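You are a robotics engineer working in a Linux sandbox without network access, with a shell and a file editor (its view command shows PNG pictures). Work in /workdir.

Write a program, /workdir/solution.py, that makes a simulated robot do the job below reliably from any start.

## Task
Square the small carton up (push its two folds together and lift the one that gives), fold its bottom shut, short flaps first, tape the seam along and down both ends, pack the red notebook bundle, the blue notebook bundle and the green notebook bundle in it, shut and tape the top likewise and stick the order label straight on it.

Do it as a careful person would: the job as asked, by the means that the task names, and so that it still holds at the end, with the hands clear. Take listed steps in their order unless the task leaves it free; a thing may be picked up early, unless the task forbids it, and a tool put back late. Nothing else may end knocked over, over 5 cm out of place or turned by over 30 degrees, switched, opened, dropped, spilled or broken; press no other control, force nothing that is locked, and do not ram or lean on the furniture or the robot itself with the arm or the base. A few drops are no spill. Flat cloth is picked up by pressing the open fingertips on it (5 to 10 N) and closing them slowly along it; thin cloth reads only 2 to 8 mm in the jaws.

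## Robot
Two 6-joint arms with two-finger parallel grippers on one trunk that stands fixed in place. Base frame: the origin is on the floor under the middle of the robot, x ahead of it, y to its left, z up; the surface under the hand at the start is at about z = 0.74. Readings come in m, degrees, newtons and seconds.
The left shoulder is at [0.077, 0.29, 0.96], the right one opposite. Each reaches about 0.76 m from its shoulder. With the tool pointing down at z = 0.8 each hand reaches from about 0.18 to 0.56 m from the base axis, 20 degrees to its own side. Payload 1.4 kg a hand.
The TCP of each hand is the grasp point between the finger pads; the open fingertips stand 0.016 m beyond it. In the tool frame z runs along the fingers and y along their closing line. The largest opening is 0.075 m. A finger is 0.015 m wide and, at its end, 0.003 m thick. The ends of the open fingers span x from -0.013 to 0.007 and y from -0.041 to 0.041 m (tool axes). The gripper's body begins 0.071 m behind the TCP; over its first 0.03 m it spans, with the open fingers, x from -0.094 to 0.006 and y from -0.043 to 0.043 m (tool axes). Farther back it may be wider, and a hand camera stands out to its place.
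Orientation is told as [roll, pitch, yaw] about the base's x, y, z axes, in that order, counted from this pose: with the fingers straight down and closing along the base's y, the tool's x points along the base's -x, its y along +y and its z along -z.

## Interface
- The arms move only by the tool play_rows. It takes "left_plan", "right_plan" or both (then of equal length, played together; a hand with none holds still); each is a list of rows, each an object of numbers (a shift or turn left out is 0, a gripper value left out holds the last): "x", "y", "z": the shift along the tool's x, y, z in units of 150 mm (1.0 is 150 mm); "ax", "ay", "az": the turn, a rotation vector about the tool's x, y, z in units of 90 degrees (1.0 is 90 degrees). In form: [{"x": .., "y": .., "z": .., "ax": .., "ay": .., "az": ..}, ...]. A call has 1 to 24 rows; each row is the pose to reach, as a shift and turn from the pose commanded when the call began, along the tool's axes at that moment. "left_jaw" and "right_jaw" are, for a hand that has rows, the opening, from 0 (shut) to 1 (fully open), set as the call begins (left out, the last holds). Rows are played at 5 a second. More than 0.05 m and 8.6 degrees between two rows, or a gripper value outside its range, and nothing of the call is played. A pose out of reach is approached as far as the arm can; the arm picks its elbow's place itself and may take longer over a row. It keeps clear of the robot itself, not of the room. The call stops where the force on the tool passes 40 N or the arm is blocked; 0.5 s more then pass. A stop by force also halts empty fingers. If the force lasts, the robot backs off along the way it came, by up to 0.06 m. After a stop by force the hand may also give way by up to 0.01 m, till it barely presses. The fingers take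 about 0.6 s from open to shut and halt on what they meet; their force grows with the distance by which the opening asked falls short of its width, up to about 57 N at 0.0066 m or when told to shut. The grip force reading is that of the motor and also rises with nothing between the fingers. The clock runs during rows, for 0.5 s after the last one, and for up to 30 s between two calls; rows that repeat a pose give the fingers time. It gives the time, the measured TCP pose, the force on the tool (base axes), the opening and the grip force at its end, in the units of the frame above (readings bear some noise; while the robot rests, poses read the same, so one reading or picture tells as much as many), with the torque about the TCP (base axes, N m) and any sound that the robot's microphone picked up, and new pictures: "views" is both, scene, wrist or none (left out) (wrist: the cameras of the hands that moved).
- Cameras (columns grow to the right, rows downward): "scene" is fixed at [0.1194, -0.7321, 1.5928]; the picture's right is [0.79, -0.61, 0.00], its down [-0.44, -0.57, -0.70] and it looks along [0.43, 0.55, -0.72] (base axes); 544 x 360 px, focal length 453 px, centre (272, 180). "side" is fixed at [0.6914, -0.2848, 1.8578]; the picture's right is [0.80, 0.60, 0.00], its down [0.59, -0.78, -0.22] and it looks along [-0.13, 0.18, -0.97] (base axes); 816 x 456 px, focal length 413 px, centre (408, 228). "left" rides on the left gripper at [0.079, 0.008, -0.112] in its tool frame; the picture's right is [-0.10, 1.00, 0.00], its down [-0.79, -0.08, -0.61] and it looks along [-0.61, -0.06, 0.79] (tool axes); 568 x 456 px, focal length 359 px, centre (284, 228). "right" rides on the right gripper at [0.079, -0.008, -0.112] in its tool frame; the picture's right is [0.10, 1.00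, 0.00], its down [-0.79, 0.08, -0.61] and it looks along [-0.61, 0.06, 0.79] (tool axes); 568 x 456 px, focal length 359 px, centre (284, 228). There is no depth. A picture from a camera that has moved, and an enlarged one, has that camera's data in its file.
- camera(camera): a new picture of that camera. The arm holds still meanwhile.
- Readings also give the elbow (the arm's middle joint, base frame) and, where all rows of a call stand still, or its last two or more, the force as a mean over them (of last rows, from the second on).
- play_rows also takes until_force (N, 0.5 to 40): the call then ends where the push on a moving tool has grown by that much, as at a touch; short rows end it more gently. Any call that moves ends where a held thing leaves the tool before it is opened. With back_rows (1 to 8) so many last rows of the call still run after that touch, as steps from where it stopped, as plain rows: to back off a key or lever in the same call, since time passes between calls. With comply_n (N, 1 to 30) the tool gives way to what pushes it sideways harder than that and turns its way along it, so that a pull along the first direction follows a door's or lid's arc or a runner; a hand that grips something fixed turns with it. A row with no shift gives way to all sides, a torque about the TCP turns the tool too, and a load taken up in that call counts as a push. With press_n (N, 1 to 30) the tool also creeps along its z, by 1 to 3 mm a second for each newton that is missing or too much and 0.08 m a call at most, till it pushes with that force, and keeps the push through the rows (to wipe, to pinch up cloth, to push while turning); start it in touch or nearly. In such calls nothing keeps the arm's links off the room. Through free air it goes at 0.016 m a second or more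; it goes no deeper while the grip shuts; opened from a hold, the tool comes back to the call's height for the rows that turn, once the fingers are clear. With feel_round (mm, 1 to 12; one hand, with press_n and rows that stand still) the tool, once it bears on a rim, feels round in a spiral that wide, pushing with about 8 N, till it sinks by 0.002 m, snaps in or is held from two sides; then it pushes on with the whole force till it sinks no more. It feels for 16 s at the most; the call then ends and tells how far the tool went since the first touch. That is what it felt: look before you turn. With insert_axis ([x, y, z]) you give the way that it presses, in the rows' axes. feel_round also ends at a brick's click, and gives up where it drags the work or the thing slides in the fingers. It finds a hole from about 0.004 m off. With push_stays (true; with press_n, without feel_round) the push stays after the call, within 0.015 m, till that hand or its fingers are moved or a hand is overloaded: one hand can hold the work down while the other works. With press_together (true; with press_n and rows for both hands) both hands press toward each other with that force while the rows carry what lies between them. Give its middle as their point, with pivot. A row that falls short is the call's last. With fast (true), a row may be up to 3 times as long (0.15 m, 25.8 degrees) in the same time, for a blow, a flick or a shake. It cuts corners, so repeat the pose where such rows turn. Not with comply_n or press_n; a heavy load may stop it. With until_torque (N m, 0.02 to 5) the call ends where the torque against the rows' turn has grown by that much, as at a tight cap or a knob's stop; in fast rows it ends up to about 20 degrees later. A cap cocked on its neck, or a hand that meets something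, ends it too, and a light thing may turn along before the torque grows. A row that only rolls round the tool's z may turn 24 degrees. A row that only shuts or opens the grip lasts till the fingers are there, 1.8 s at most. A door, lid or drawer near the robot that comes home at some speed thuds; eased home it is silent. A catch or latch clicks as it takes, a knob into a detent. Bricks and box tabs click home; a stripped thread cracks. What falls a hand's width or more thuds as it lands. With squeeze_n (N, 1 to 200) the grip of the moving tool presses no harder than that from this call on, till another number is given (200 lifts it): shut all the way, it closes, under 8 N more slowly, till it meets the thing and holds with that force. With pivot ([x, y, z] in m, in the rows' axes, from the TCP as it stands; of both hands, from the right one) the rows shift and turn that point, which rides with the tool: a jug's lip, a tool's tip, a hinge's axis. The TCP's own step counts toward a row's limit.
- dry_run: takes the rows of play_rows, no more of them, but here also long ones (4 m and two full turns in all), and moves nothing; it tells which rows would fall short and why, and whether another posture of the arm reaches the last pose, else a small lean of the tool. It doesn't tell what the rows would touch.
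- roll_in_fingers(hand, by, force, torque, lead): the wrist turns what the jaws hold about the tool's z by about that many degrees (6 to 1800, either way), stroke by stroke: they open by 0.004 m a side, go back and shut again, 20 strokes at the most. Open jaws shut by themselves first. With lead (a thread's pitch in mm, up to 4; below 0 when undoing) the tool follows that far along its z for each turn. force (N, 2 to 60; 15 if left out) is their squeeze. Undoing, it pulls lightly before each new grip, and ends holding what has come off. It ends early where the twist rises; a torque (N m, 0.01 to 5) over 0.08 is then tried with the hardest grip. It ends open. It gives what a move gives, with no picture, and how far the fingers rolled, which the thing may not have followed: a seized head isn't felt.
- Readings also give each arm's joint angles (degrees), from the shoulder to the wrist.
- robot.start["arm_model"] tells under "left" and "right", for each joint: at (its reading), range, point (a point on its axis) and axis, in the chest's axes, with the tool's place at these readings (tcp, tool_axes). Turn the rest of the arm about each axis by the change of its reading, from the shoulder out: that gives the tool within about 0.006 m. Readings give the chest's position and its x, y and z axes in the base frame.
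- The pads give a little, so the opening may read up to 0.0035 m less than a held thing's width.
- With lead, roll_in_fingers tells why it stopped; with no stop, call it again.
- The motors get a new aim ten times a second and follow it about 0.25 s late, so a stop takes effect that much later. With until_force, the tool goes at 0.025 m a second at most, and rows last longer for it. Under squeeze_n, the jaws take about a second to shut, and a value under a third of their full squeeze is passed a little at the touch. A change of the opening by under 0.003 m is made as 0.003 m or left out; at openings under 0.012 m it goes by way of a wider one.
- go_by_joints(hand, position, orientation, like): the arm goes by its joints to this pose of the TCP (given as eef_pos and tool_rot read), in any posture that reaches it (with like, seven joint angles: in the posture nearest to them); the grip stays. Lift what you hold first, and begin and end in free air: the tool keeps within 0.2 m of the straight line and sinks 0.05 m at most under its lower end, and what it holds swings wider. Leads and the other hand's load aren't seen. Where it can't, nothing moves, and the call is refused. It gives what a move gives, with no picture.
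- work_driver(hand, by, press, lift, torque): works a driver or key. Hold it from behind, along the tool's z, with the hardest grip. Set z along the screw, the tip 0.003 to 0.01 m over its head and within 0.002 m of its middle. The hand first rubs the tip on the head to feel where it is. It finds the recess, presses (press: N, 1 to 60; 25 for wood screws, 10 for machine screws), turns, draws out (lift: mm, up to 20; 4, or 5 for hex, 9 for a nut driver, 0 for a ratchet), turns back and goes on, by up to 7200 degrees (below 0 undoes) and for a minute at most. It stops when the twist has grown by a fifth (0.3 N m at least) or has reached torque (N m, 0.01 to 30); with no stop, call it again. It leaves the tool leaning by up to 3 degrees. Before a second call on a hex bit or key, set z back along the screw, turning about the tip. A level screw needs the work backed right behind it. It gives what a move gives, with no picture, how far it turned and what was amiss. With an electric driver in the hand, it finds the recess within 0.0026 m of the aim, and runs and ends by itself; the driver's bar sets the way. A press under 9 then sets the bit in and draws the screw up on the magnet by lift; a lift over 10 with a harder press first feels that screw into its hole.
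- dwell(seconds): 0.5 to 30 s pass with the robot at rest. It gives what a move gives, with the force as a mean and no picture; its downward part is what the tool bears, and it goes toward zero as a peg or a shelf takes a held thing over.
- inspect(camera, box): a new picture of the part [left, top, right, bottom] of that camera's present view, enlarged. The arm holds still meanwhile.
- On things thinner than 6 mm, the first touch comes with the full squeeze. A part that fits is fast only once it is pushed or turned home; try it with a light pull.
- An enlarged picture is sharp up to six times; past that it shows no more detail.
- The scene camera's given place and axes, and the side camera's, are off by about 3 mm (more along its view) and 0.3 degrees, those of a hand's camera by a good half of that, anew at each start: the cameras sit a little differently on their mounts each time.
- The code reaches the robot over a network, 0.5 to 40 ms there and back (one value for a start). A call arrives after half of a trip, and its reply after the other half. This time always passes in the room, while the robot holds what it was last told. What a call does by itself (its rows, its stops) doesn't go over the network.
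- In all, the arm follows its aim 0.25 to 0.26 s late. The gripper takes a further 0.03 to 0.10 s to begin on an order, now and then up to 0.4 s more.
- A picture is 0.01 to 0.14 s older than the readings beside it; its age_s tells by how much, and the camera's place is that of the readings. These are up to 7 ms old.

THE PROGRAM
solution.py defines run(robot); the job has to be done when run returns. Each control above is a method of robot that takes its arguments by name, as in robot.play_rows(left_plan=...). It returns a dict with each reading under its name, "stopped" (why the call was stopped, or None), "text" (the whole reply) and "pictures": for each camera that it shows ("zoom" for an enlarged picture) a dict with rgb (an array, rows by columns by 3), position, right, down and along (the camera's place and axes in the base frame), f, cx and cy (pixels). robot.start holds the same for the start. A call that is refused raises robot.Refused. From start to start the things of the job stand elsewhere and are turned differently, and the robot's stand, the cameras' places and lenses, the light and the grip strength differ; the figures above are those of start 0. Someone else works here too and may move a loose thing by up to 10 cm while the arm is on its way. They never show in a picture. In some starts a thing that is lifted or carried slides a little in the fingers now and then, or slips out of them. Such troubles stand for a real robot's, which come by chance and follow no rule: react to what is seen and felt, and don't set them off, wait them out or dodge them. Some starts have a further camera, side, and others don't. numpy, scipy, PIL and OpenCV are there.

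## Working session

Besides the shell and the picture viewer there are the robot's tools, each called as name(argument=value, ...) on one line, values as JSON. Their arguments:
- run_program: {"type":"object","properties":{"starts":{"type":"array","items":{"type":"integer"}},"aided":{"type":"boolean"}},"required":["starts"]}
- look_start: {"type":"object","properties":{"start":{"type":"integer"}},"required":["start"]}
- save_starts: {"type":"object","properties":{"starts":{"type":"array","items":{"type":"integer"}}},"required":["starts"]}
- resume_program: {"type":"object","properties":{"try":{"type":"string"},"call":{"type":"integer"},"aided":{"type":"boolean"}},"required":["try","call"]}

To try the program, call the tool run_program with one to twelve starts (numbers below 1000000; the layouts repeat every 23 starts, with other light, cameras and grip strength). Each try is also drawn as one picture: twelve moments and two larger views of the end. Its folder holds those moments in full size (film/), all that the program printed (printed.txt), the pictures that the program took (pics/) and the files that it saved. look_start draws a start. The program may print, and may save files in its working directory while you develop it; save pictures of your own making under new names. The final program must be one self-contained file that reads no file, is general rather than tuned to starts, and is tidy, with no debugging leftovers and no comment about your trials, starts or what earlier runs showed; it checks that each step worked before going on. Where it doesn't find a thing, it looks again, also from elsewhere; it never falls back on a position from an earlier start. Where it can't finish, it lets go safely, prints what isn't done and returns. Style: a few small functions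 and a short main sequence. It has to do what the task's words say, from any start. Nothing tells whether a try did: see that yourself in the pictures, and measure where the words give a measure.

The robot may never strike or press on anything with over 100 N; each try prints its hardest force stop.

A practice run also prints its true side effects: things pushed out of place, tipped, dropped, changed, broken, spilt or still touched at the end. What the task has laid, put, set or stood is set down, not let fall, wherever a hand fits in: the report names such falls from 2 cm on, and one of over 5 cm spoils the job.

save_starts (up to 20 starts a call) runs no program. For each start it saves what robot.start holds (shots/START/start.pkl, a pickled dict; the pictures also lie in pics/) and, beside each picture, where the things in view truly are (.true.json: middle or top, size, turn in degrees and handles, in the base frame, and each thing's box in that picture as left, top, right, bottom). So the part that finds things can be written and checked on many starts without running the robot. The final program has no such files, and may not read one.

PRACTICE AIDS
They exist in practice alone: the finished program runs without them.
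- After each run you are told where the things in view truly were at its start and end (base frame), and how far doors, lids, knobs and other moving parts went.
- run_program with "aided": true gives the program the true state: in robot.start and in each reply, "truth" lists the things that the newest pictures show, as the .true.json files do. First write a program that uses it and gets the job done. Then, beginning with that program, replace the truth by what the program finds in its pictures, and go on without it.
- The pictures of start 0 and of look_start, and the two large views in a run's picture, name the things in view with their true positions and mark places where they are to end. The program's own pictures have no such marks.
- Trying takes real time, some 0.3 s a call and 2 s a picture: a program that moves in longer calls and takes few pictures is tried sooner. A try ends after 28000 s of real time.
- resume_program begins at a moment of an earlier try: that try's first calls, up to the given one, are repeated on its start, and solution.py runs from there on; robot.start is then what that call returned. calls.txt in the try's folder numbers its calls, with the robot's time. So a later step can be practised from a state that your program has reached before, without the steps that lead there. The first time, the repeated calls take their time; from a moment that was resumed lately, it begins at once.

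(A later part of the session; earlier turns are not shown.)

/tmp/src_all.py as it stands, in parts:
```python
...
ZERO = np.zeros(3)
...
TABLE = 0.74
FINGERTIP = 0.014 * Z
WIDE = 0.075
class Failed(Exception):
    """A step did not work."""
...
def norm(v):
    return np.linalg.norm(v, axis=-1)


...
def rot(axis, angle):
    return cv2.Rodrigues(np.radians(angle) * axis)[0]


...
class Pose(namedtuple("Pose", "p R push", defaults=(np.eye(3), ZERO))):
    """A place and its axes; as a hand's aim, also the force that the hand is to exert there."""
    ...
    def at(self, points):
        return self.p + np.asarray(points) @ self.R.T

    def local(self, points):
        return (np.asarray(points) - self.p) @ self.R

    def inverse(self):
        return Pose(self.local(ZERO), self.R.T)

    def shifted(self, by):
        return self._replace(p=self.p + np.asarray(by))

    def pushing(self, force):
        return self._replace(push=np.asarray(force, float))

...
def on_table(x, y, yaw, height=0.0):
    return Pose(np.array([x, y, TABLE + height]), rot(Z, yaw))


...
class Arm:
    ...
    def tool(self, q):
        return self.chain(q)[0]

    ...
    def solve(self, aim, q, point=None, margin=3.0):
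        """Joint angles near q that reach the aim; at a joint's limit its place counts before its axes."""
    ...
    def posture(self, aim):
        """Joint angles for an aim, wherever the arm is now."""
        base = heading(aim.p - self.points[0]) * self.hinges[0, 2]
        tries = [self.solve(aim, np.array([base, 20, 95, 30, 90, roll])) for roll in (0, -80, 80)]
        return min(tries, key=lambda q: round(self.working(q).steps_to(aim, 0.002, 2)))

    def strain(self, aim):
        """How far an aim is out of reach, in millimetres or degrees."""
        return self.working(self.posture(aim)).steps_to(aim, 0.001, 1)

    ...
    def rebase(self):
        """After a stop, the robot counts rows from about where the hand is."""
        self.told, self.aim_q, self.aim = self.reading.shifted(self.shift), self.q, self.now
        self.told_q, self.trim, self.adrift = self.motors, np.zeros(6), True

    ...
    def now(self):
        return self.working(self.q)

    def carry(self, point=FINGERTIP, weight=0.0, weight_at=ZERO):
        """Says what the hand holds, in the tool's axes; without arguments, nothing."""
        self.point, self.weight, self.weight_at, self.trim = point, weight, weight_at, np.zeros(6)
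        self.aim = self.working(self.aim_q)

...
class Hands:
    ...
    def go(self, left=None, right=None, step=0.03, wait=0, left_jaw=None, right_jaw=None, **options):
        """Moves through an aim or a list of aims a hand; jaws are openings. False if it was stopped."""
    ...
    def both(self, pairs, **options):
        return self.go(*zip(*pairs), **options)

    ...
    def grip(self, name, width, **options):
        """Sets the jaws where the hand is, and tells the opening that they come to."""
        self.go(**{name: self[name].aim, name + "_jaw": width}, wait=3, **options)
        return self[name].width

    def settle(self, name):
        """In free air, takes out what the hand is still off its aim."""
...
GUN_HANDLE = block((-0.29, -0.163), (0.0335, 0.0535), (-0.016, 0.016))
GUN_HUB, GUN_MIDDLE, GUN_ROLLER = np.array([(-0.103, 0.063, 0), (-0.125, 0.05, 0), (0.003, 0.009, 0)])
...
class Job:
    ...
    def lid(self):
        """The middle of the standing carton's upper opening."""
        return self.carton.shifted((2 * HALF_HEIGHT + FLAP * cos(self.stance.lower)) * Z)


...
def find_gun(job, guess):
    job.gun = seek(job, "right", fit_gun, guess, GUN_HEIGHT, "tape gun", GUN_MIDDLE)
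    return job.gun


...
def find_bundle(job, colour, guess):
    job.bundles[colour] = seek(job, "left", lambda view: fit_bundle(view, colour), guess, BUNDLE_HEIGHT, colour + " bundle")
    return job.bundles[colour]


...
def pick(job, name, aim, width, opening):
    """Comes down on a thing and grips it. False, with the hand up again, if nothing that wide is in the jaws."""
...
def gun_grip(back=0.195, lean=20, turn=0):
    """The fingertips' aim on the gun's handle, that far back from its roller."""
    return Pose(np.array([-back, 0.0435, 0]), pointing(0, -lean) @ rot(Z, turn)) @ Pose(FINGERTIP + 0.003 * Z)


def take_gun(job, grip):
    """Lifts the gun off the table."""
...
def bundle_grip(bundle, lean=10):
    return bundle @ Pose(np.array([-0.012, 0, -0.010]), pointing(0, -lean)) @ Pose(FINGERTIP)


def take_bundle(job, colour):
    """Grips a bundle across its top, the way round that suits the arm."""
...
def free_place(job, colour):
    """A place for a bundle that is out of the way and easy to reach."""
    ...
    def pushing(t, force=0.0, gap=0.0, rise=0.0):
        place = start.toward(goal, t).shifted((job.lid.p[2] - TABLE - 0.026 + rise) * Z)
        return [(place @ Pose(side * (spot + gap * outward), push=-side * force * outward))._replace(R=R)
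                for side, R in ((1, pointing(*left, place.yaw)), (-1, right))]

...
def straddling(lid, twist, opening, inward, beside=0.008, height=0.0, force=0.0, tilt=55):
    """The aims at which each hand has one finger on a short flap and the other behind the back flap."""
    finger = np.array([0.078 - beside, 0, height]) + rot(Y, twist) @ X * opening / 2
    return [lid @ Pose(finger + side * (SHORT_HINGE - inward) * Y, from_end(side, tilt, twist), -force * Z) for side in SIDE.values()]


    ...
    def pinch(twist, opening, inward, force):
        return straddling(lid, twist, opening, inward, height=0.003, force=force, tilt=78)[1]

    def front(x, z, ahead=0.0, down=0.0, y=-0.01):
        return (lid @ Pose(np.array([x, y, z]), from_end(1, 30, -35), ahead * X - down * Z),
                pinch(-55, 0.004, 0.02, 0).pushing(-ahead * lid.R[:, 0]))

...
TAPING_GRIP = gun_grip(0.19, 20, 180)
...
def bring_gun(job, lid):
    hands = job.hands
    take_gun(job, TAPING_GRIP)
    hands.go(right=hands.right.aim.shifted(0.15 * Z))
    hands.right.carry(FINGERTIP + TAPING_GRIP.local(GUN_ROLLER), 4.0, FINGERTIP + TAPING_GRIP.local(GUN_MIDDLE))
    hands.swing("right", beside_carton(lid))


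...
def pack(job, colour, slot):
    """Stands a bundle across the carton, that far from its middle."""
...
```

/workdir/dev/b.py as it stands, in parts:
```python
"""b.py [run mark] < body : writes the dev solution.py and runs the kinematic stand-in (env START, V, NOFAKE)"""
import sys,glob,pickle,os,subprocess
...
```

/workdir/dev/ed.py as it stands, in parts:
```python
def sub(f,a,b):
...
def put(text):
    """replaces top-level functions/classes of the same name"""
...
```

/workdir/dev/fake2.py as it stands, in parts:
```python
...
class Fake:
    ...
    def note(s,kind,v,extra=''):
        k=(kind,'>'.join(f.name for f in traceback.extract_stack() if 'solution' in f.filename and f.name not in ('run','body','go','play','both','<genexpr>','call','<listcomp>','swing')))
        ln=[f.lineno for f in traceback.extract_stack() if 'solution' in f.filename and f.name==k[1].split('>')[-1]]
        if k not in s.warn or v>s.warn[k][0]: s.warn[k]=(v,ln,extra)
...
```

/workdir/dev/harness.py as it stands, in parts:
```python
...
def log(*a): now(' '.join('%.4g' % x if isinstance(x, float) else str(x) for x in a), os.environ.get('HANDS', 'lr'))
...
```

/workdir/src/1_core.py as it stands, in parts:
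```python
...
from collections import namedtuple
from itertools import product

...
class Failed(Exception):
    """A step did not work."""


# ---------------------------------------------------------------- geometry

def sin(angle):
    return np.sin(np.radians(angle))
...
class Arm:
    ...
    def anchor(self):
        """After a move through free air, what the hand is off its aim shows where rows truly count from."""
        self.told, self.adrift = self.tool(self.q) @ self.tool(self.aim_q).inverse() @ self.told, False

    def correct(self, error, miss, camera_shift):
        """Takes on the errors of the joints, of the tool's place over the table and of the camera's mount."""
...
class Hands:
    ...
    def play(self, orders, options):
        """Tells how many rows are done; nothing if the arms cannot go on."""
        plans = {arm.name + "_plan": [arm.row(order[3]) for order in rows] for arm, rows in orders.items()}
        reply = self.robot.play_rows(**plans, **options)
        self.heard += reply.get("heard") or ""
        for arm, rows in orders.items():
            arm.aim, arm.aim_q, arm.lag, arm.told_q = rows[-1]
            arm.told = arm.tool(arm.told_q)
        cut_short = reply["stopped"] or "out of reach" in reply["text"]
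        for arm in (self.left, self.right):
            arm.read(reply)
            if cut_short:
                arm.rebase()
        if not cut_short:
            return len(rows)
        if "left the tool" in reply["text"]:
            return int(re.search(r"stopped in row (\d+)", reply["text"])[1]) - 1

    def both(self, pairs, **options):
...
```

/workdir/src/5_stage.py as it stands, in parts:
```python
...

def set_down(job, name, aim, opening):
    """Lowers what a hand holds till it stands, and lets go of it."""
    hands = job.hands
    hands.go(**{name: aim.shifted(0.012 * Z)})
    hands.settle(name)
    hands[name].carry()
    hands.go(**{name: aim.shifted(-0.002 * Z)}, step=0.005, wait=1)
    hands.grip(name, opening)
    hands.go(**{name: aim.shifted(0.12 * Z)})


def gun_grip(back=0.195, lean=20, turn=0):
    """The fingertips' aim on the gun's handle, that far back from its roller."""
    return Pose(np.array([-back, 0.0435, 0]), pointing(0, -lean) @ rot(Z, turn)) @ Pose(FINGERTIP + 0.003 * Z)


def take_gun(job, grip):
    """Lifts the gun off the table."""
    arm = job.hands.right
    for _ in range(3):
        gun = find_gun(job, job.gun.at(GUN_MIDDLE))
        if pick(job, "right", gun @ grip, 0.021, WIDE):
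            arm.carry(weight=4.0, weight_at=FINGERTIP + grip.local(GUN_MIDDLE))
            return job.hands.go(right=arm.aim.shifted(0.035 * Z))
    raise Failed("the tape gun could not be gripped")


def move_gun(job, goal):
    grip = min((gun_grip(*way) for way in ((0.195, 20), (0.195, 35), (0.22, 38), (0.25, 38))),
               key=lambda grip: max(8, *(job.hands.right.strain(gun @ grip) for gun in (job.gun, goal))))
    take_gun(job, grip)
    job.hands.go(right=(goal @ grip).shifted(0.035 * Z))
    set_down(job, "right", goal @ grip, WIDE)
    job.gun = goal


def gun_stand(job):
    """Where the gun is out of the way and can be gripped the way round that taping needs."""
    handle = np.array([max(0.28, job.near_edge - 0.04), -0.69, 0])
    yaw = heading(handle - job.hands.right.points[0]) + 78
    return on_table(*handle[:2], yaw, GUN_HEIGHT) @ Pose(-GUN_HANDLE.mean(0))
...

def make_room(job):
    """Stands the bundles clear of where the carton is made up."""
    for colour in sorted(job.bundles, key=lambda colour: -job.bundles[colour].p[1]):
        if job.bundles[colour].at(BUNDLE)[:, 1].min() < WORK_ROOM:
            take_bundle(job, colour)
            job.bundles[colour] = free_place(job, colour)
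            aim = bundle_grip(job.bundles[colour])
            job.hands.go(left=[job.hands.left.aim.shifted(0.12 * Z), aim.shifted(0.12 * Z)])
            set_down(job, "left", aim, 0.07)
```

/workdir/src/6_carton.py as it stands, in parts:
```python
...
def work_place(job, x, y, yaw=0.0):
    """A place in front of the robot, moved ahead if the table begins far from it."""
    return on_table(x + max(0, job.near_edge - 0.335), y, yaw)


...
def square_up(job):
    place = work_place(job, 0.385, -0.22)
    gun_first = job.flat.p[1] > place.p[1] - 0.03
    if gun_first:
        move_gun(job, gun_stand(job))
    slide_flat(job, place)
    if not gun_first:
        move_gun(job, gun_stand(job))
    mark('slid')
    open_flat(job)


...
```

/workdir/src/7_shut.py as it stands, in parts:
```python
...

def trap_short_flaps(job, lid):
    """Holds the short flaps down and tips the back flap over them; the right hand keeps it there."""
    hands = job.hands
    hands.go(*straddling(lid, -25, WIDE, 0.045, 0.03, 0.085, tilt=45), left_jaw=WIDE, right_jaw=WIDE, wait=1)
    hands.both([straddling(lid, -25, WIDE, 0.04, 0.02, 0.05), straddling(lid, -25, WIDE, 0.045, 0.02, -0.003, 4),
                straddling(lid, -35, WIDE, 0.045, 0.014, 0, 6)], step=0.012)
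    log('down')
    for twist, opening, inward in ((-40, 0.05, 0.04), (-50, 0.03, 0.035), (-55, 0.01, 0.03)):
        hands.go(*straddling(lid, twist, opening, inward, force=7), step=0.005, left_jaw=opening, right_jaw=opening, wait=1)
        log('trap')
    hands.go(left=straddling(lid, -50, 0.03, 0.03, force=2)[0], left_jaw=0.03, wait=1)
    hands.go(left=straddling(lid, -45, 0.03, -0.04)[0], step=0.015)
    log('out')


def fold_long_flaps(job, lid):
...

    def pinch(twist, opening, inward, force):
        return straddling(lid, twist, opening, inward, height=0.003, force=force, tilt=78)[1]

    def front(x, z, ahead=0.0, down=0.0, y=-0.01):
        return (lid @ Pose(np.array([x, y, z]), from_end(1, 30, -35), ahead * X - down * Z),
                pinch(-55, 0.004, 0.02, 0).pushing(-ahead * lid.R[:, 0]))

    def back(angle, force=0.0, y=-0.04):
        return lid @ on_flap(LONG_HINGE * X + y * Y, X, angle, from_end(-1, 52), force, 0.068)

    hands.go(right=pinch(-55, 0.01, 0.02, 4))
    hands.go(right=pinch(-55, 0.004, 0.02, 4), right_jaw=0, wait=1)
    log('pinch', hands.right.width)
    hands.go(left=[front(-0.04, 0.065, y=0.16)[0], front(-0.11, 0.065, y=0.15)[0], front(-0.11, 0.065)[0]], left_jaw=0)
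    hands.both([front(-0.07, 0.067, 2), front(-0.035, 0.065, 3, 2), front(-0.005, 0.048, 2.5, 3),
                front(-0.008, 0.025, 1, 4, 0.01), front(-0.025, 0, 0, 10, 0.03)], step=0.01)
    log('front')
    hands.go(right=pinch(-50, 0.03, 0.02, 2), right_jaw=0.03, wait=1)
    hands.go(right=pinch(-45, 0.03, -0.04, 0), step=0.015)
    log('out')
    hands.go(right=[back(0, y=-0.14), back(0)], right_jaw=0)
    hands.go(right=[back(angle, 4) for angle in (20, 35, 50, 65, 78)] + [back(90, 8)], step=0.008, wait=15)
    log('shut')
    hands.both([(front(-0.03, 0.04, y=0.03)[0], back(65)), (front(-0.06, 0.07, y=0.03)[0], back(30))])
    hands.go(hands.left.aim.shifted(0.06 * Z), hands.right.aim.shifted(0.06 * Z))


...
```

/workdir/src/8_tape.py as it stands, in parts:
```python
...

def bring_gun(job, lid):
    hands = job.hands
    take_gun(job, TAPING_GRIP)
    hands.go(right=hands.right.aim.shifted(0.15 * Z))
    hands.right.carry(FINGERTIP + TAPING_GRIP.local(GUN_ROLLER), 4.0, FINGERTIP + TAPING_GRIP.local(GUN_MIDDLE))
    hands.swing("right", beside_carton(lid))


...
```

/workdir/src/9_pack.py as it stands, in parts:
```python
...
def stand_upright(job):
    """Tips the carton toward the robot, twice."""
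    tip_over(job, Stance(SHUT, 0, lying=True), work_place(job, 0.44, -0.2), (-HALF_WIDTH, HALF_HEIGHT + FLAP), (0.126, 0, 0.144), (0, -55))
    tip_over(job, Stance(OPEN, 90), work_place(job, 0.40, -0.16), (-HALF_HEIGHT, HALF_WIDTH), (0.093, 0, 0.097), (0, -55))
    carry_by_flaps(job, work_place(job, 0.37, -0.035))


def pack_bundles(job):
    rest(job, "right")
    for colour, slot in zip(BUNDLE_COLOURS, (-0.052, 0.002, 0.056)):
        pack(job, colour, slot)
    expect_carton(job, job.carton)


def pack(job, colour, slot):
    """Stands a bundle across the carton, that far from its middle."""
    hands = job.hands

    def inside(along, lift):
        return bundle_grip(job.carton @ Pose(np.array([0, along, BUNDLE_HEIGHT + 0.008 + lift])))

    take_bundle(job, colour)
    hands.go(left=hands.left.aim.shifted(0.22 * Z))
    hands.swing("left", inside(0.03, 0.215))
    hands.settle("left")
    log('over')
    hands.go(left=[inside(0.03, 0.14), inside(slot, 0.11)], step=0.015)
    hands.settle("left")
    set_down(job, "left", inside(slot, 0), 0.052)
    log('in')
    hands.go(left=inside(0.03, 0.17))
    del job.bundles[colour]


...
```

View /tmp/m.png

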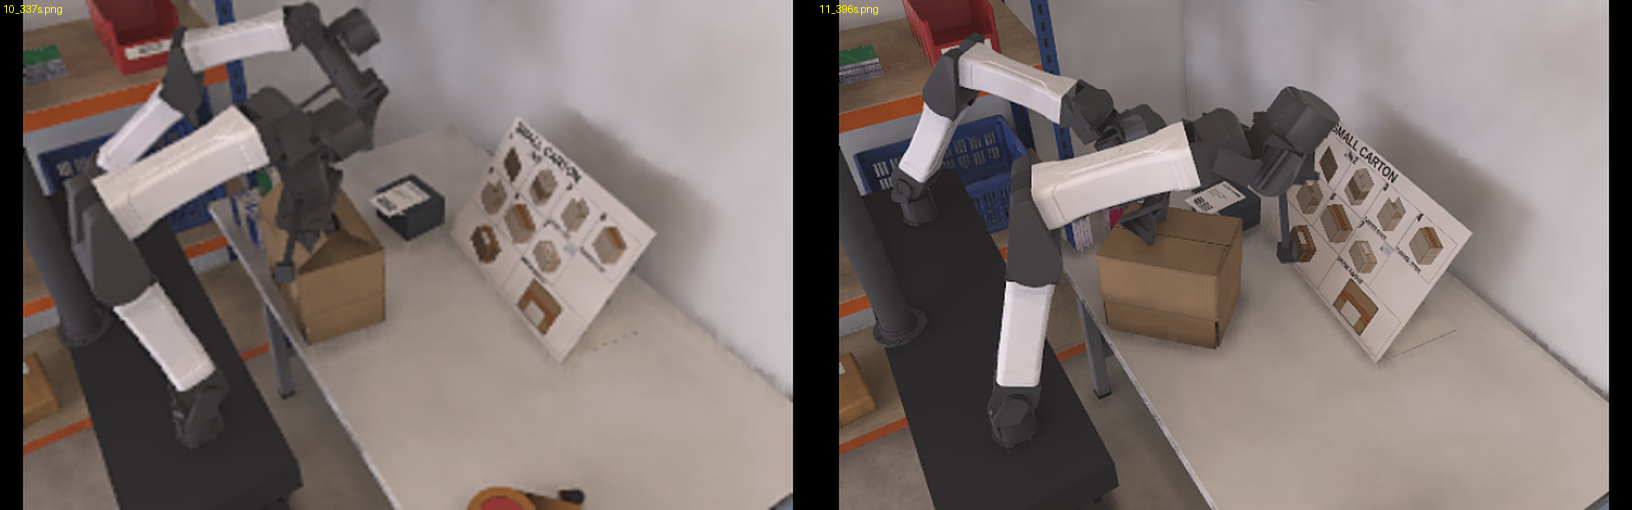

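```bash
cd /workdir && cp -r src /tmp/src_074 && cat > /tmp/e.py <<'E'
import sys; sys.path.insert(0,'dev')
from ed import *
sub(1,'''    """A step did not work."""
''','''    """A step did not work."""


class Slipped(Failed):
    """What a hand carried has left its fingers."""
''')
sub(1,'''self.tool(self.aim_q).inverse() @ self.told, False
''','''self.tool(self.aim_q).inverse() @ self.told, False
        self.told_q = self.solve(self.told, self.told_q, ZERO, margin=-5)
''')
sub(1,'''                arm.rebase()
        if not cut_short:''','''                arm.rebase()
        for arm in orders:
            if arm.weight and arm.width < 0.008:
                arm.carry()
                raise Slipped(f"something slipped out of the {arm.name} hand")
        if not cut_short:''')
sub(6,'x + max(0, job.near_edge - 0.335)','max(x, job.near_edge + 0.1)')
put('''
def set_down(job, name, aim, opening):
    """Lowers what a hand holds till it stands, and lets go of it."""
    hands = job.hands
    hands.go(**{name: aim.shifted(0.012 * Z)})
    hands.settle(name)
    hands[name].carry()
    hands.go(**{name: aim.shifted(-0.002 * Z)}, step=0.005, wait=1)
    hands.grip(name, opening)
    hands.go(**{name: aim.shifted(0.12 * Z)})


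def despite_slips(action, *arguments):
    """Begins an action anew when the thing slips out of the fingers."""
    for _ in range(3):
        with suppress(Slipped):
            return action(*arguments)
        log('slipped')
    raise Failed("things keep slipping out of the fingers")


def trap_short_flaps(job, lid):
    """Holds the short flaps down and tips the back flap over them; the right hand keeps it there."""
    hands = job.hands
    hands.go(*straddling(lid, -25, WIDE, 0.045, 0.03, 0.085, tilt=45), left_jaw=WIDE, right_jaw=WIDE, wait=1)
    hands.both([straddling(lid, -25, WIDE, 0.04, 0.02, 0.05), straddling(lid, -25, WIDE, 0.045, 0.02, -0.003, 4),
                straddling(lid, -35, WIDE, 0.045, 0.014, 0, 6)], step=0.012)
    log('down')
    for twist, opening, inward in ((-40, 0.05, 0.04), (-50, 0.03, 0.035), (-55, 0.01, 0.03)):
        hands.go(*straddling(lid, twist, opening, inward, force=7), step=0.005, left_jaw=opening, right_jaw=opening, wait=1)
    log('trap')
    hands.go(right=pinching(lid, -55, 0.01, 0.02, 4))
    log('tilt')
    hands.go(right=pinching(lid, -55, 0.004, 0.02, 4), right_jaw=0, wait=1)
    log('pinch', hands.right.width)
    hands.go(left=straddling(lid, -52, 0.03, 0.03, 0.014, force=2)[0], left_jaw=0.03, wait=1)
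    log('open')
    hands.go(straddling(lid, -52, 0.03, -0.04, 0.014, 0.003)[0], hands.right.aim.pushing(lid.R @ [0, -1.5, -4]), step=0.015)
    log('out')
''')
sub(1,'from itertools import','from contextlib import suppress\nfrom itertools import')
sub(7,'''def trap_short_flaps''','''def pinching(lid, twist, opening, inward, force):
    """The aim at which the right hand has the back flap's end between its fingers."""
    return straddling(lid, twist, opening, inward, height=0.003, force=force, tilt=78)[1]


def trap_short_flaps''')
sub(7,'''    def pinch(twist, opening, inward, force):
        return straddling(lid, twist, opening, inward, height=0.003, force=force, tilt=78)[1]

''','')
sub(7,'''    hands.go(right=pinch(-55, 0.01, 0.02, 4))
    hands.go(right=pinch(-55, 0.004, 0.02, 4), right_jaw=0, wait=1)
    log('pinch', hands.right.width)
    hands.go(left=[front(-0.04, 0.065, y=0.16)[0], front(-0.11, 0.065, y=0.15)[0], front(-0.11, 0.065)[0]], left_jaw=0)
''','''    hands.both([front(0, 0.1, y=0.16), front(-0.115, 0.11), front(-0.115, 0.065)], left_jaw=0)
    log('before')
''')
sub(7,' pinch(-55, 0.004',' pinching(lid, -55, 0.004')
sub(7,'=pinch(-50','=pinching(lid, -50')
sub(7,'=pinch(-45','=pinching(lid, -45')
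sub(5,'''    take_gun(job, grip)
    job.hands.go(right=(goal @ grip).shifted(0.035 * Z))
    set_down(job, "right", goal @ grip, WIDE)
    job.gun = goal
''','''
    def carry_over():
        take_gun(job, grip)
        job.hands.go(right=(goal @ grip).shifted(0.035 * Z))
        set_down(job, "right", goal @ grip, WIDE)

    for _ in range(3):
        despite_slips(carry_over)
        if abs(find_gun(job, goal.at(GUN_MIDDLE)).local(goal.at(GUN_HANDLE)) - GUN_HANDLE).max() < 0.025:
            return
    raise Failed("the tape gun does not lie where it was put")
''')
sub(5,'''            take_bundle(job, colour)
            job.bundles[colour] = free_place(job, colour)
            aim = bundle_grip(job.bundles[colour])
            job.hands.go(left=[job.hands.left.aim.shifted(0.12 * Z), aim.shifted(0.12 * Z)])
            set_down(job, "left", aim, 0.07)
''','''            despite_slips(move_bundle, job, colour)
''')
sub(5,'''def make_room''','''def move_bundle(job, colour):
    take_bundle(job, colour)
    place = free_place(job, colour)
    job.hands.go(left=[job.hands.left.aim.shifted(0.12 * Z), bundle_grip(place).shifted(0.12 * Z)])
    set_down(job, "left", bundle_grip(place), 0.07)
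    job.bundles[colour] = place


def make_room''')
sub(8,'        bring_gun(job, lid)\n','        despite_slips(bring_gun, job, lid)\n')
sub(9,'        pack(job, colour, slot)\n    expect','        despite_slips(pack, job, colour, slot)\n    expect')
E
python3 /tmp/e.py; echo "def body(job): steps(job)" > /tmp/body.py; START=14 python3 dev/b.py < /tmp/body.py; python3 dev/fake2.py 2
```

```text
fake 14 t=96 FAILED Failed('the tape gun does not lie where it was put') ['steps', 'square_up', 'move_gun'] 860
    relaxed right steps>square_up>move_gun>despite_slips>carry_over>take_gun>pick 8.7 [802] [-36.  78.  24.  43.  62. -41.]
    relaxed right steps>square_up>move_gun>despite_slips>carry_over>take_gun>pick>grip 7.78 [343] [-36.  83.  24.  38.  62. -42.]
fake 2 t=106 FAILED Failed('the tape gun does not lie where it was put') ['steps', 'square_up', 'move_gun'] 860
```

```bash
cd /workdir && cat > /tmp/e.py <<'E'
import sys; sys.path.insert(0,'dev')
from ed import *
put('''
def despite_slips(job, name, near, action):
    """Does an action with the thing near a place, and begins anew where the thing slips out of the fingers."""
    arm = job.hands[name]
    for _ in range(3):
        with suppress(Slipped):
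            return action(near)
        log('slipped')
        near = arm.now.p
        job.hands.go(**{name: arm.aim.shifted(max(0, TABLE + 0.2 - near[2]) * Z)})
    raise Failed(f"things keep slipping out of the {name} hand")


def take_gun(job, near, grip):
    """Lifts the gun off the table."""
    arm = job.hands.right
    for _ in range(3):
        gun = find_gun(job, near)
        if pick(job, "right", gun @ grip, 0.021, WIDE):
            arm.carry(weight=4.0, weight_at=FINGERTIP + grip.local(GUN_MIDDLE))
            return job.hands.go(right=arm.aim.shifted(0.035 * Z))
        near = gun.at(GUN_MIDDLE)
    raise Failed("the tape gun could not be gripped")


def move_gun(job, goal):
    def carry_over(near):
        take_gun(job, near, grip)
        job.hands.go(right=(goal @ grip).shifted(0.035 * Z))
        set_down(job, "right", goal @ grip, WIDE)
        job.gun = goal

    grip = min((gun_grip(*way) for way in ((0.195, 20), (0.195, 35), (0.22, 38), (0.25, 38))),
               key=lambda grip: max(8, *(job.hands.right.strain(gun @ grip) for gun in (job.gun, goal))))
    for _ in range(3):
        despite_slips(job, "right", job.gun.at(GUN_MIDDLE), carry_over)
        if norm(find_gun(job, goal.at(GUN_MIDDLE)).at(GUN_HANDLE) - goal.at(GUN_HANDLE)).max() < 0.025:
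            return
    raise Failed("the tape gun does not lie where it was put")


def take_bundle(job, colour, near):
    """Grips a bundle across its top, the way round that suits the arm."""
    arm = job.hands.left
    for _ in range(3):
        bundle = find_bundle(job, colour, near)
        aim = min((bundle_grip(bundle @ Pose(ZERO, rot(Z, turn))) for turn in (0, 180)),
                  key=lambda aim: arm.strain(aim) + 0.02 * abs(arm.posture(aim)[5]))
        if pick(job, "left", aim, 0.0435, 0.07):
            return arm.carry(weight=3.5, weight_at=0.035 * Z)
        near = bundle.p
    raise Failed(f"the {colour} bundle could not be gripped")
''')
sub(5,'def move_bundle(job, colour):\n    take_bundle(job, colour)','def move_bundle(job, colour, near):\n    take_bundle(job, colour, near)')
sub(5,'despite_slips(move_bundle, job, colour)','despite_slips(job, "left", job.bundles[colour].p, partial(move_bundle, job, colour))')
sub(8,'despite_slips(bring_gun, job, lid)','despite_slips(job, "right", job.gun.at(GUN_MIDDLE), partial(bring_gun, job, lid))')
sub(8,'def bring_gun(job, lid):','def bring_gun(job, lid, near):')
sub(8,'take_gun(job, TAPING_GRIP)','take_gun(job, near, TAPING_GRIP)')
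sub(9,'despite_slips(pack, job, colour, slot)','despite_slips(job, "left", job.bundles[colour].p, partial(pack, job, colour, slot))')
sub(9,'def pack(job, colour, slot):','def pack(job, colour, slot, near):')
sub(9,'take_bundle(job, colour)','take_bundle(job, colour, near)')
sub(1,'from itertools import','from functools import partial\nfrom itertools import')
sub('dev/fake2.py',"'<listcomp>','swing')","'<listcomp>','swing','steps','despite_slips','carry_over','grip','settle')")
E
python3 /tmp/e.py; START=14 python3 dev/b.py < /tmp/body.py; python3 dev/fake2.py 2
```

```text
fake 14 t=788
    relaxed right square_up>move_gun>take_gun>pick 8.7 [803] [-36.  78.  24.  43.  62. -41.]
    relaxed right square_up>open_flat>bend_past_square 7.9 [1051] [-33.  42.  55.  85.  45. -10.]
    relaxed right stand_upside_down>tip_over>roll_carton 15.7 [1080] [-14.  43.  47.  85.  55.  -6.]
    relaxed left stand_upside_down>tip_over>roll_carton 5.62 [1080] [15. 55. 27. 85. 55. 22.]
    relaxed right stand_upside_down>tip_over>expect_carton>carton_views>look 10.4 [511] [-14.  41.  48.  85.  55.  -7.]
    relaxed right shut_flaps>fold_long_flaps 8.8 [1252] [ -1.  53.  29.  85.  37. -81.]
    relaxed left tape_bottom>tape>turn_carton 12.4 [1128] [19. 66. 24. 58. 71. 24.]
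    relaxed right tape_bottom>tape>turn_carton 7.51 [1131] [ -8.  23.  69.  85.  50. -94.]
    relaxed left tape_bottom>tape>tape_seam_and_second_end 5.27 [1343] [24. 57. 24. 69. 42. -4.]
    relaxed right stand_upright>tip_over>roll_carton 11.5 [1070] [-16.  58.  35.  85.  55. -11.]
    relaxed left stand_upright>tip_over>roll_carton 6 [1073] [25. 70. 24. 63. 59. 34.]
    relaxed left pack_bundles>pack 17.6 [1414] [42. 61. 24. 70. 97. 42.]
    relaxed left pack_bundles>pack>set_down 18.5 [820] [42. 59. 24. 71. 96. 42.]
    relaxed left pack_bundles>pack>take_bundle>find_bundle>g>seek>look_down>look 6.61 [511] [34. 52. 24. 83. 95. 33.]
    relaxed left pack_bundles>expect_carton>carton_views>look 6.59 [511] [35. 51. 24. 83. 95. 33.]
    relaxed left tape_top>tape>turn_carton 7.01 [1128] [17. 74. 24. 55. 70. 21.]
    relaxed right tape_top>tape>turn_carton 6.6 [1131] [-27.  44.  56.  85.  54. -41.]
    feeder left label_carton>take_label 9.75 [1440] 
    relaxed right label_carton>stick_label 6.9 [1475] [  -5.   44.   50.   85.   66. -104.]
    relaxed right put_gun_back>move_gun 8.32 [862] [-36.  79.  24.  42.  62. -42.]
    relaxed right put_gun_back>move_gun>set_down 11.7 [820] [-36.  71.  24.  47.  62. -40.]
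    relaxed right put_gun_back>move_gun>find_gun>g>seek>look_down>look 5.72 [511] [-35.  69.  24.  49.  63. -38.]
fake 2 t=800
    relaxed right square_up>open_flat>bend_past_square 6.22 [1051] [-37.  33.  70.  85.  47. -17.]
    relaxed right stand_upside_down>tip_over>roll_carton 8.26 [1080] [-16.  25.  75.  85.  57. -14.]
    relaxed right stand_upside_down>tip_over>expect_carton>carton_views>look 4.12 [511] [-16.  23.  76.  85.  58. -16.]
    relaxed right shut_flaps>fold_long_flaps 4.64 [1250] [ -10.   18.  120.   22.    8. -115.]
    relaxed right tape_bottom>tape>turn_carton 6.55 [1131] [ -8.  18.  76.  85.  51. -96.]
    relaxed right stand_upright>tip_over>roll_carton 4.2 [1070] [-21.  57.  48.  85.  57. -23.]
    relaxed left pack_bundles>pack 8.87 [1410] [  3.  31.  51.  85.  82. -59.]
    feeder left label_carton>take_label 9.76 [1440] 
```

```bash
cd /workdir && cat > /tmp/e.py <<'E'
import sys; sys.path.insert(0,'dev')
from ed import *
put('''
def work_place(job, x, y, yaw=0.0, inset=0.095):
    """A place in front of the robot, moved ahead if it is less than the inset from the table's edge."""
    return on_table(max(x, job.near_edge + inset), y, yaw)
''')
sub(9,'work_place(job, 0.37, -0.035)','work_place(job, 0.37, -0.035, inset=0.05)')
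sub(6,'work_place(job, 0.385, -0.22)','work_place(job, 0.385, -0.22, inset=0.05)')
E
python3 /tmp/e.py; NOFAKE=1 python3 dev/b.py < /tmp/body.py
```

```text
(no output)
```

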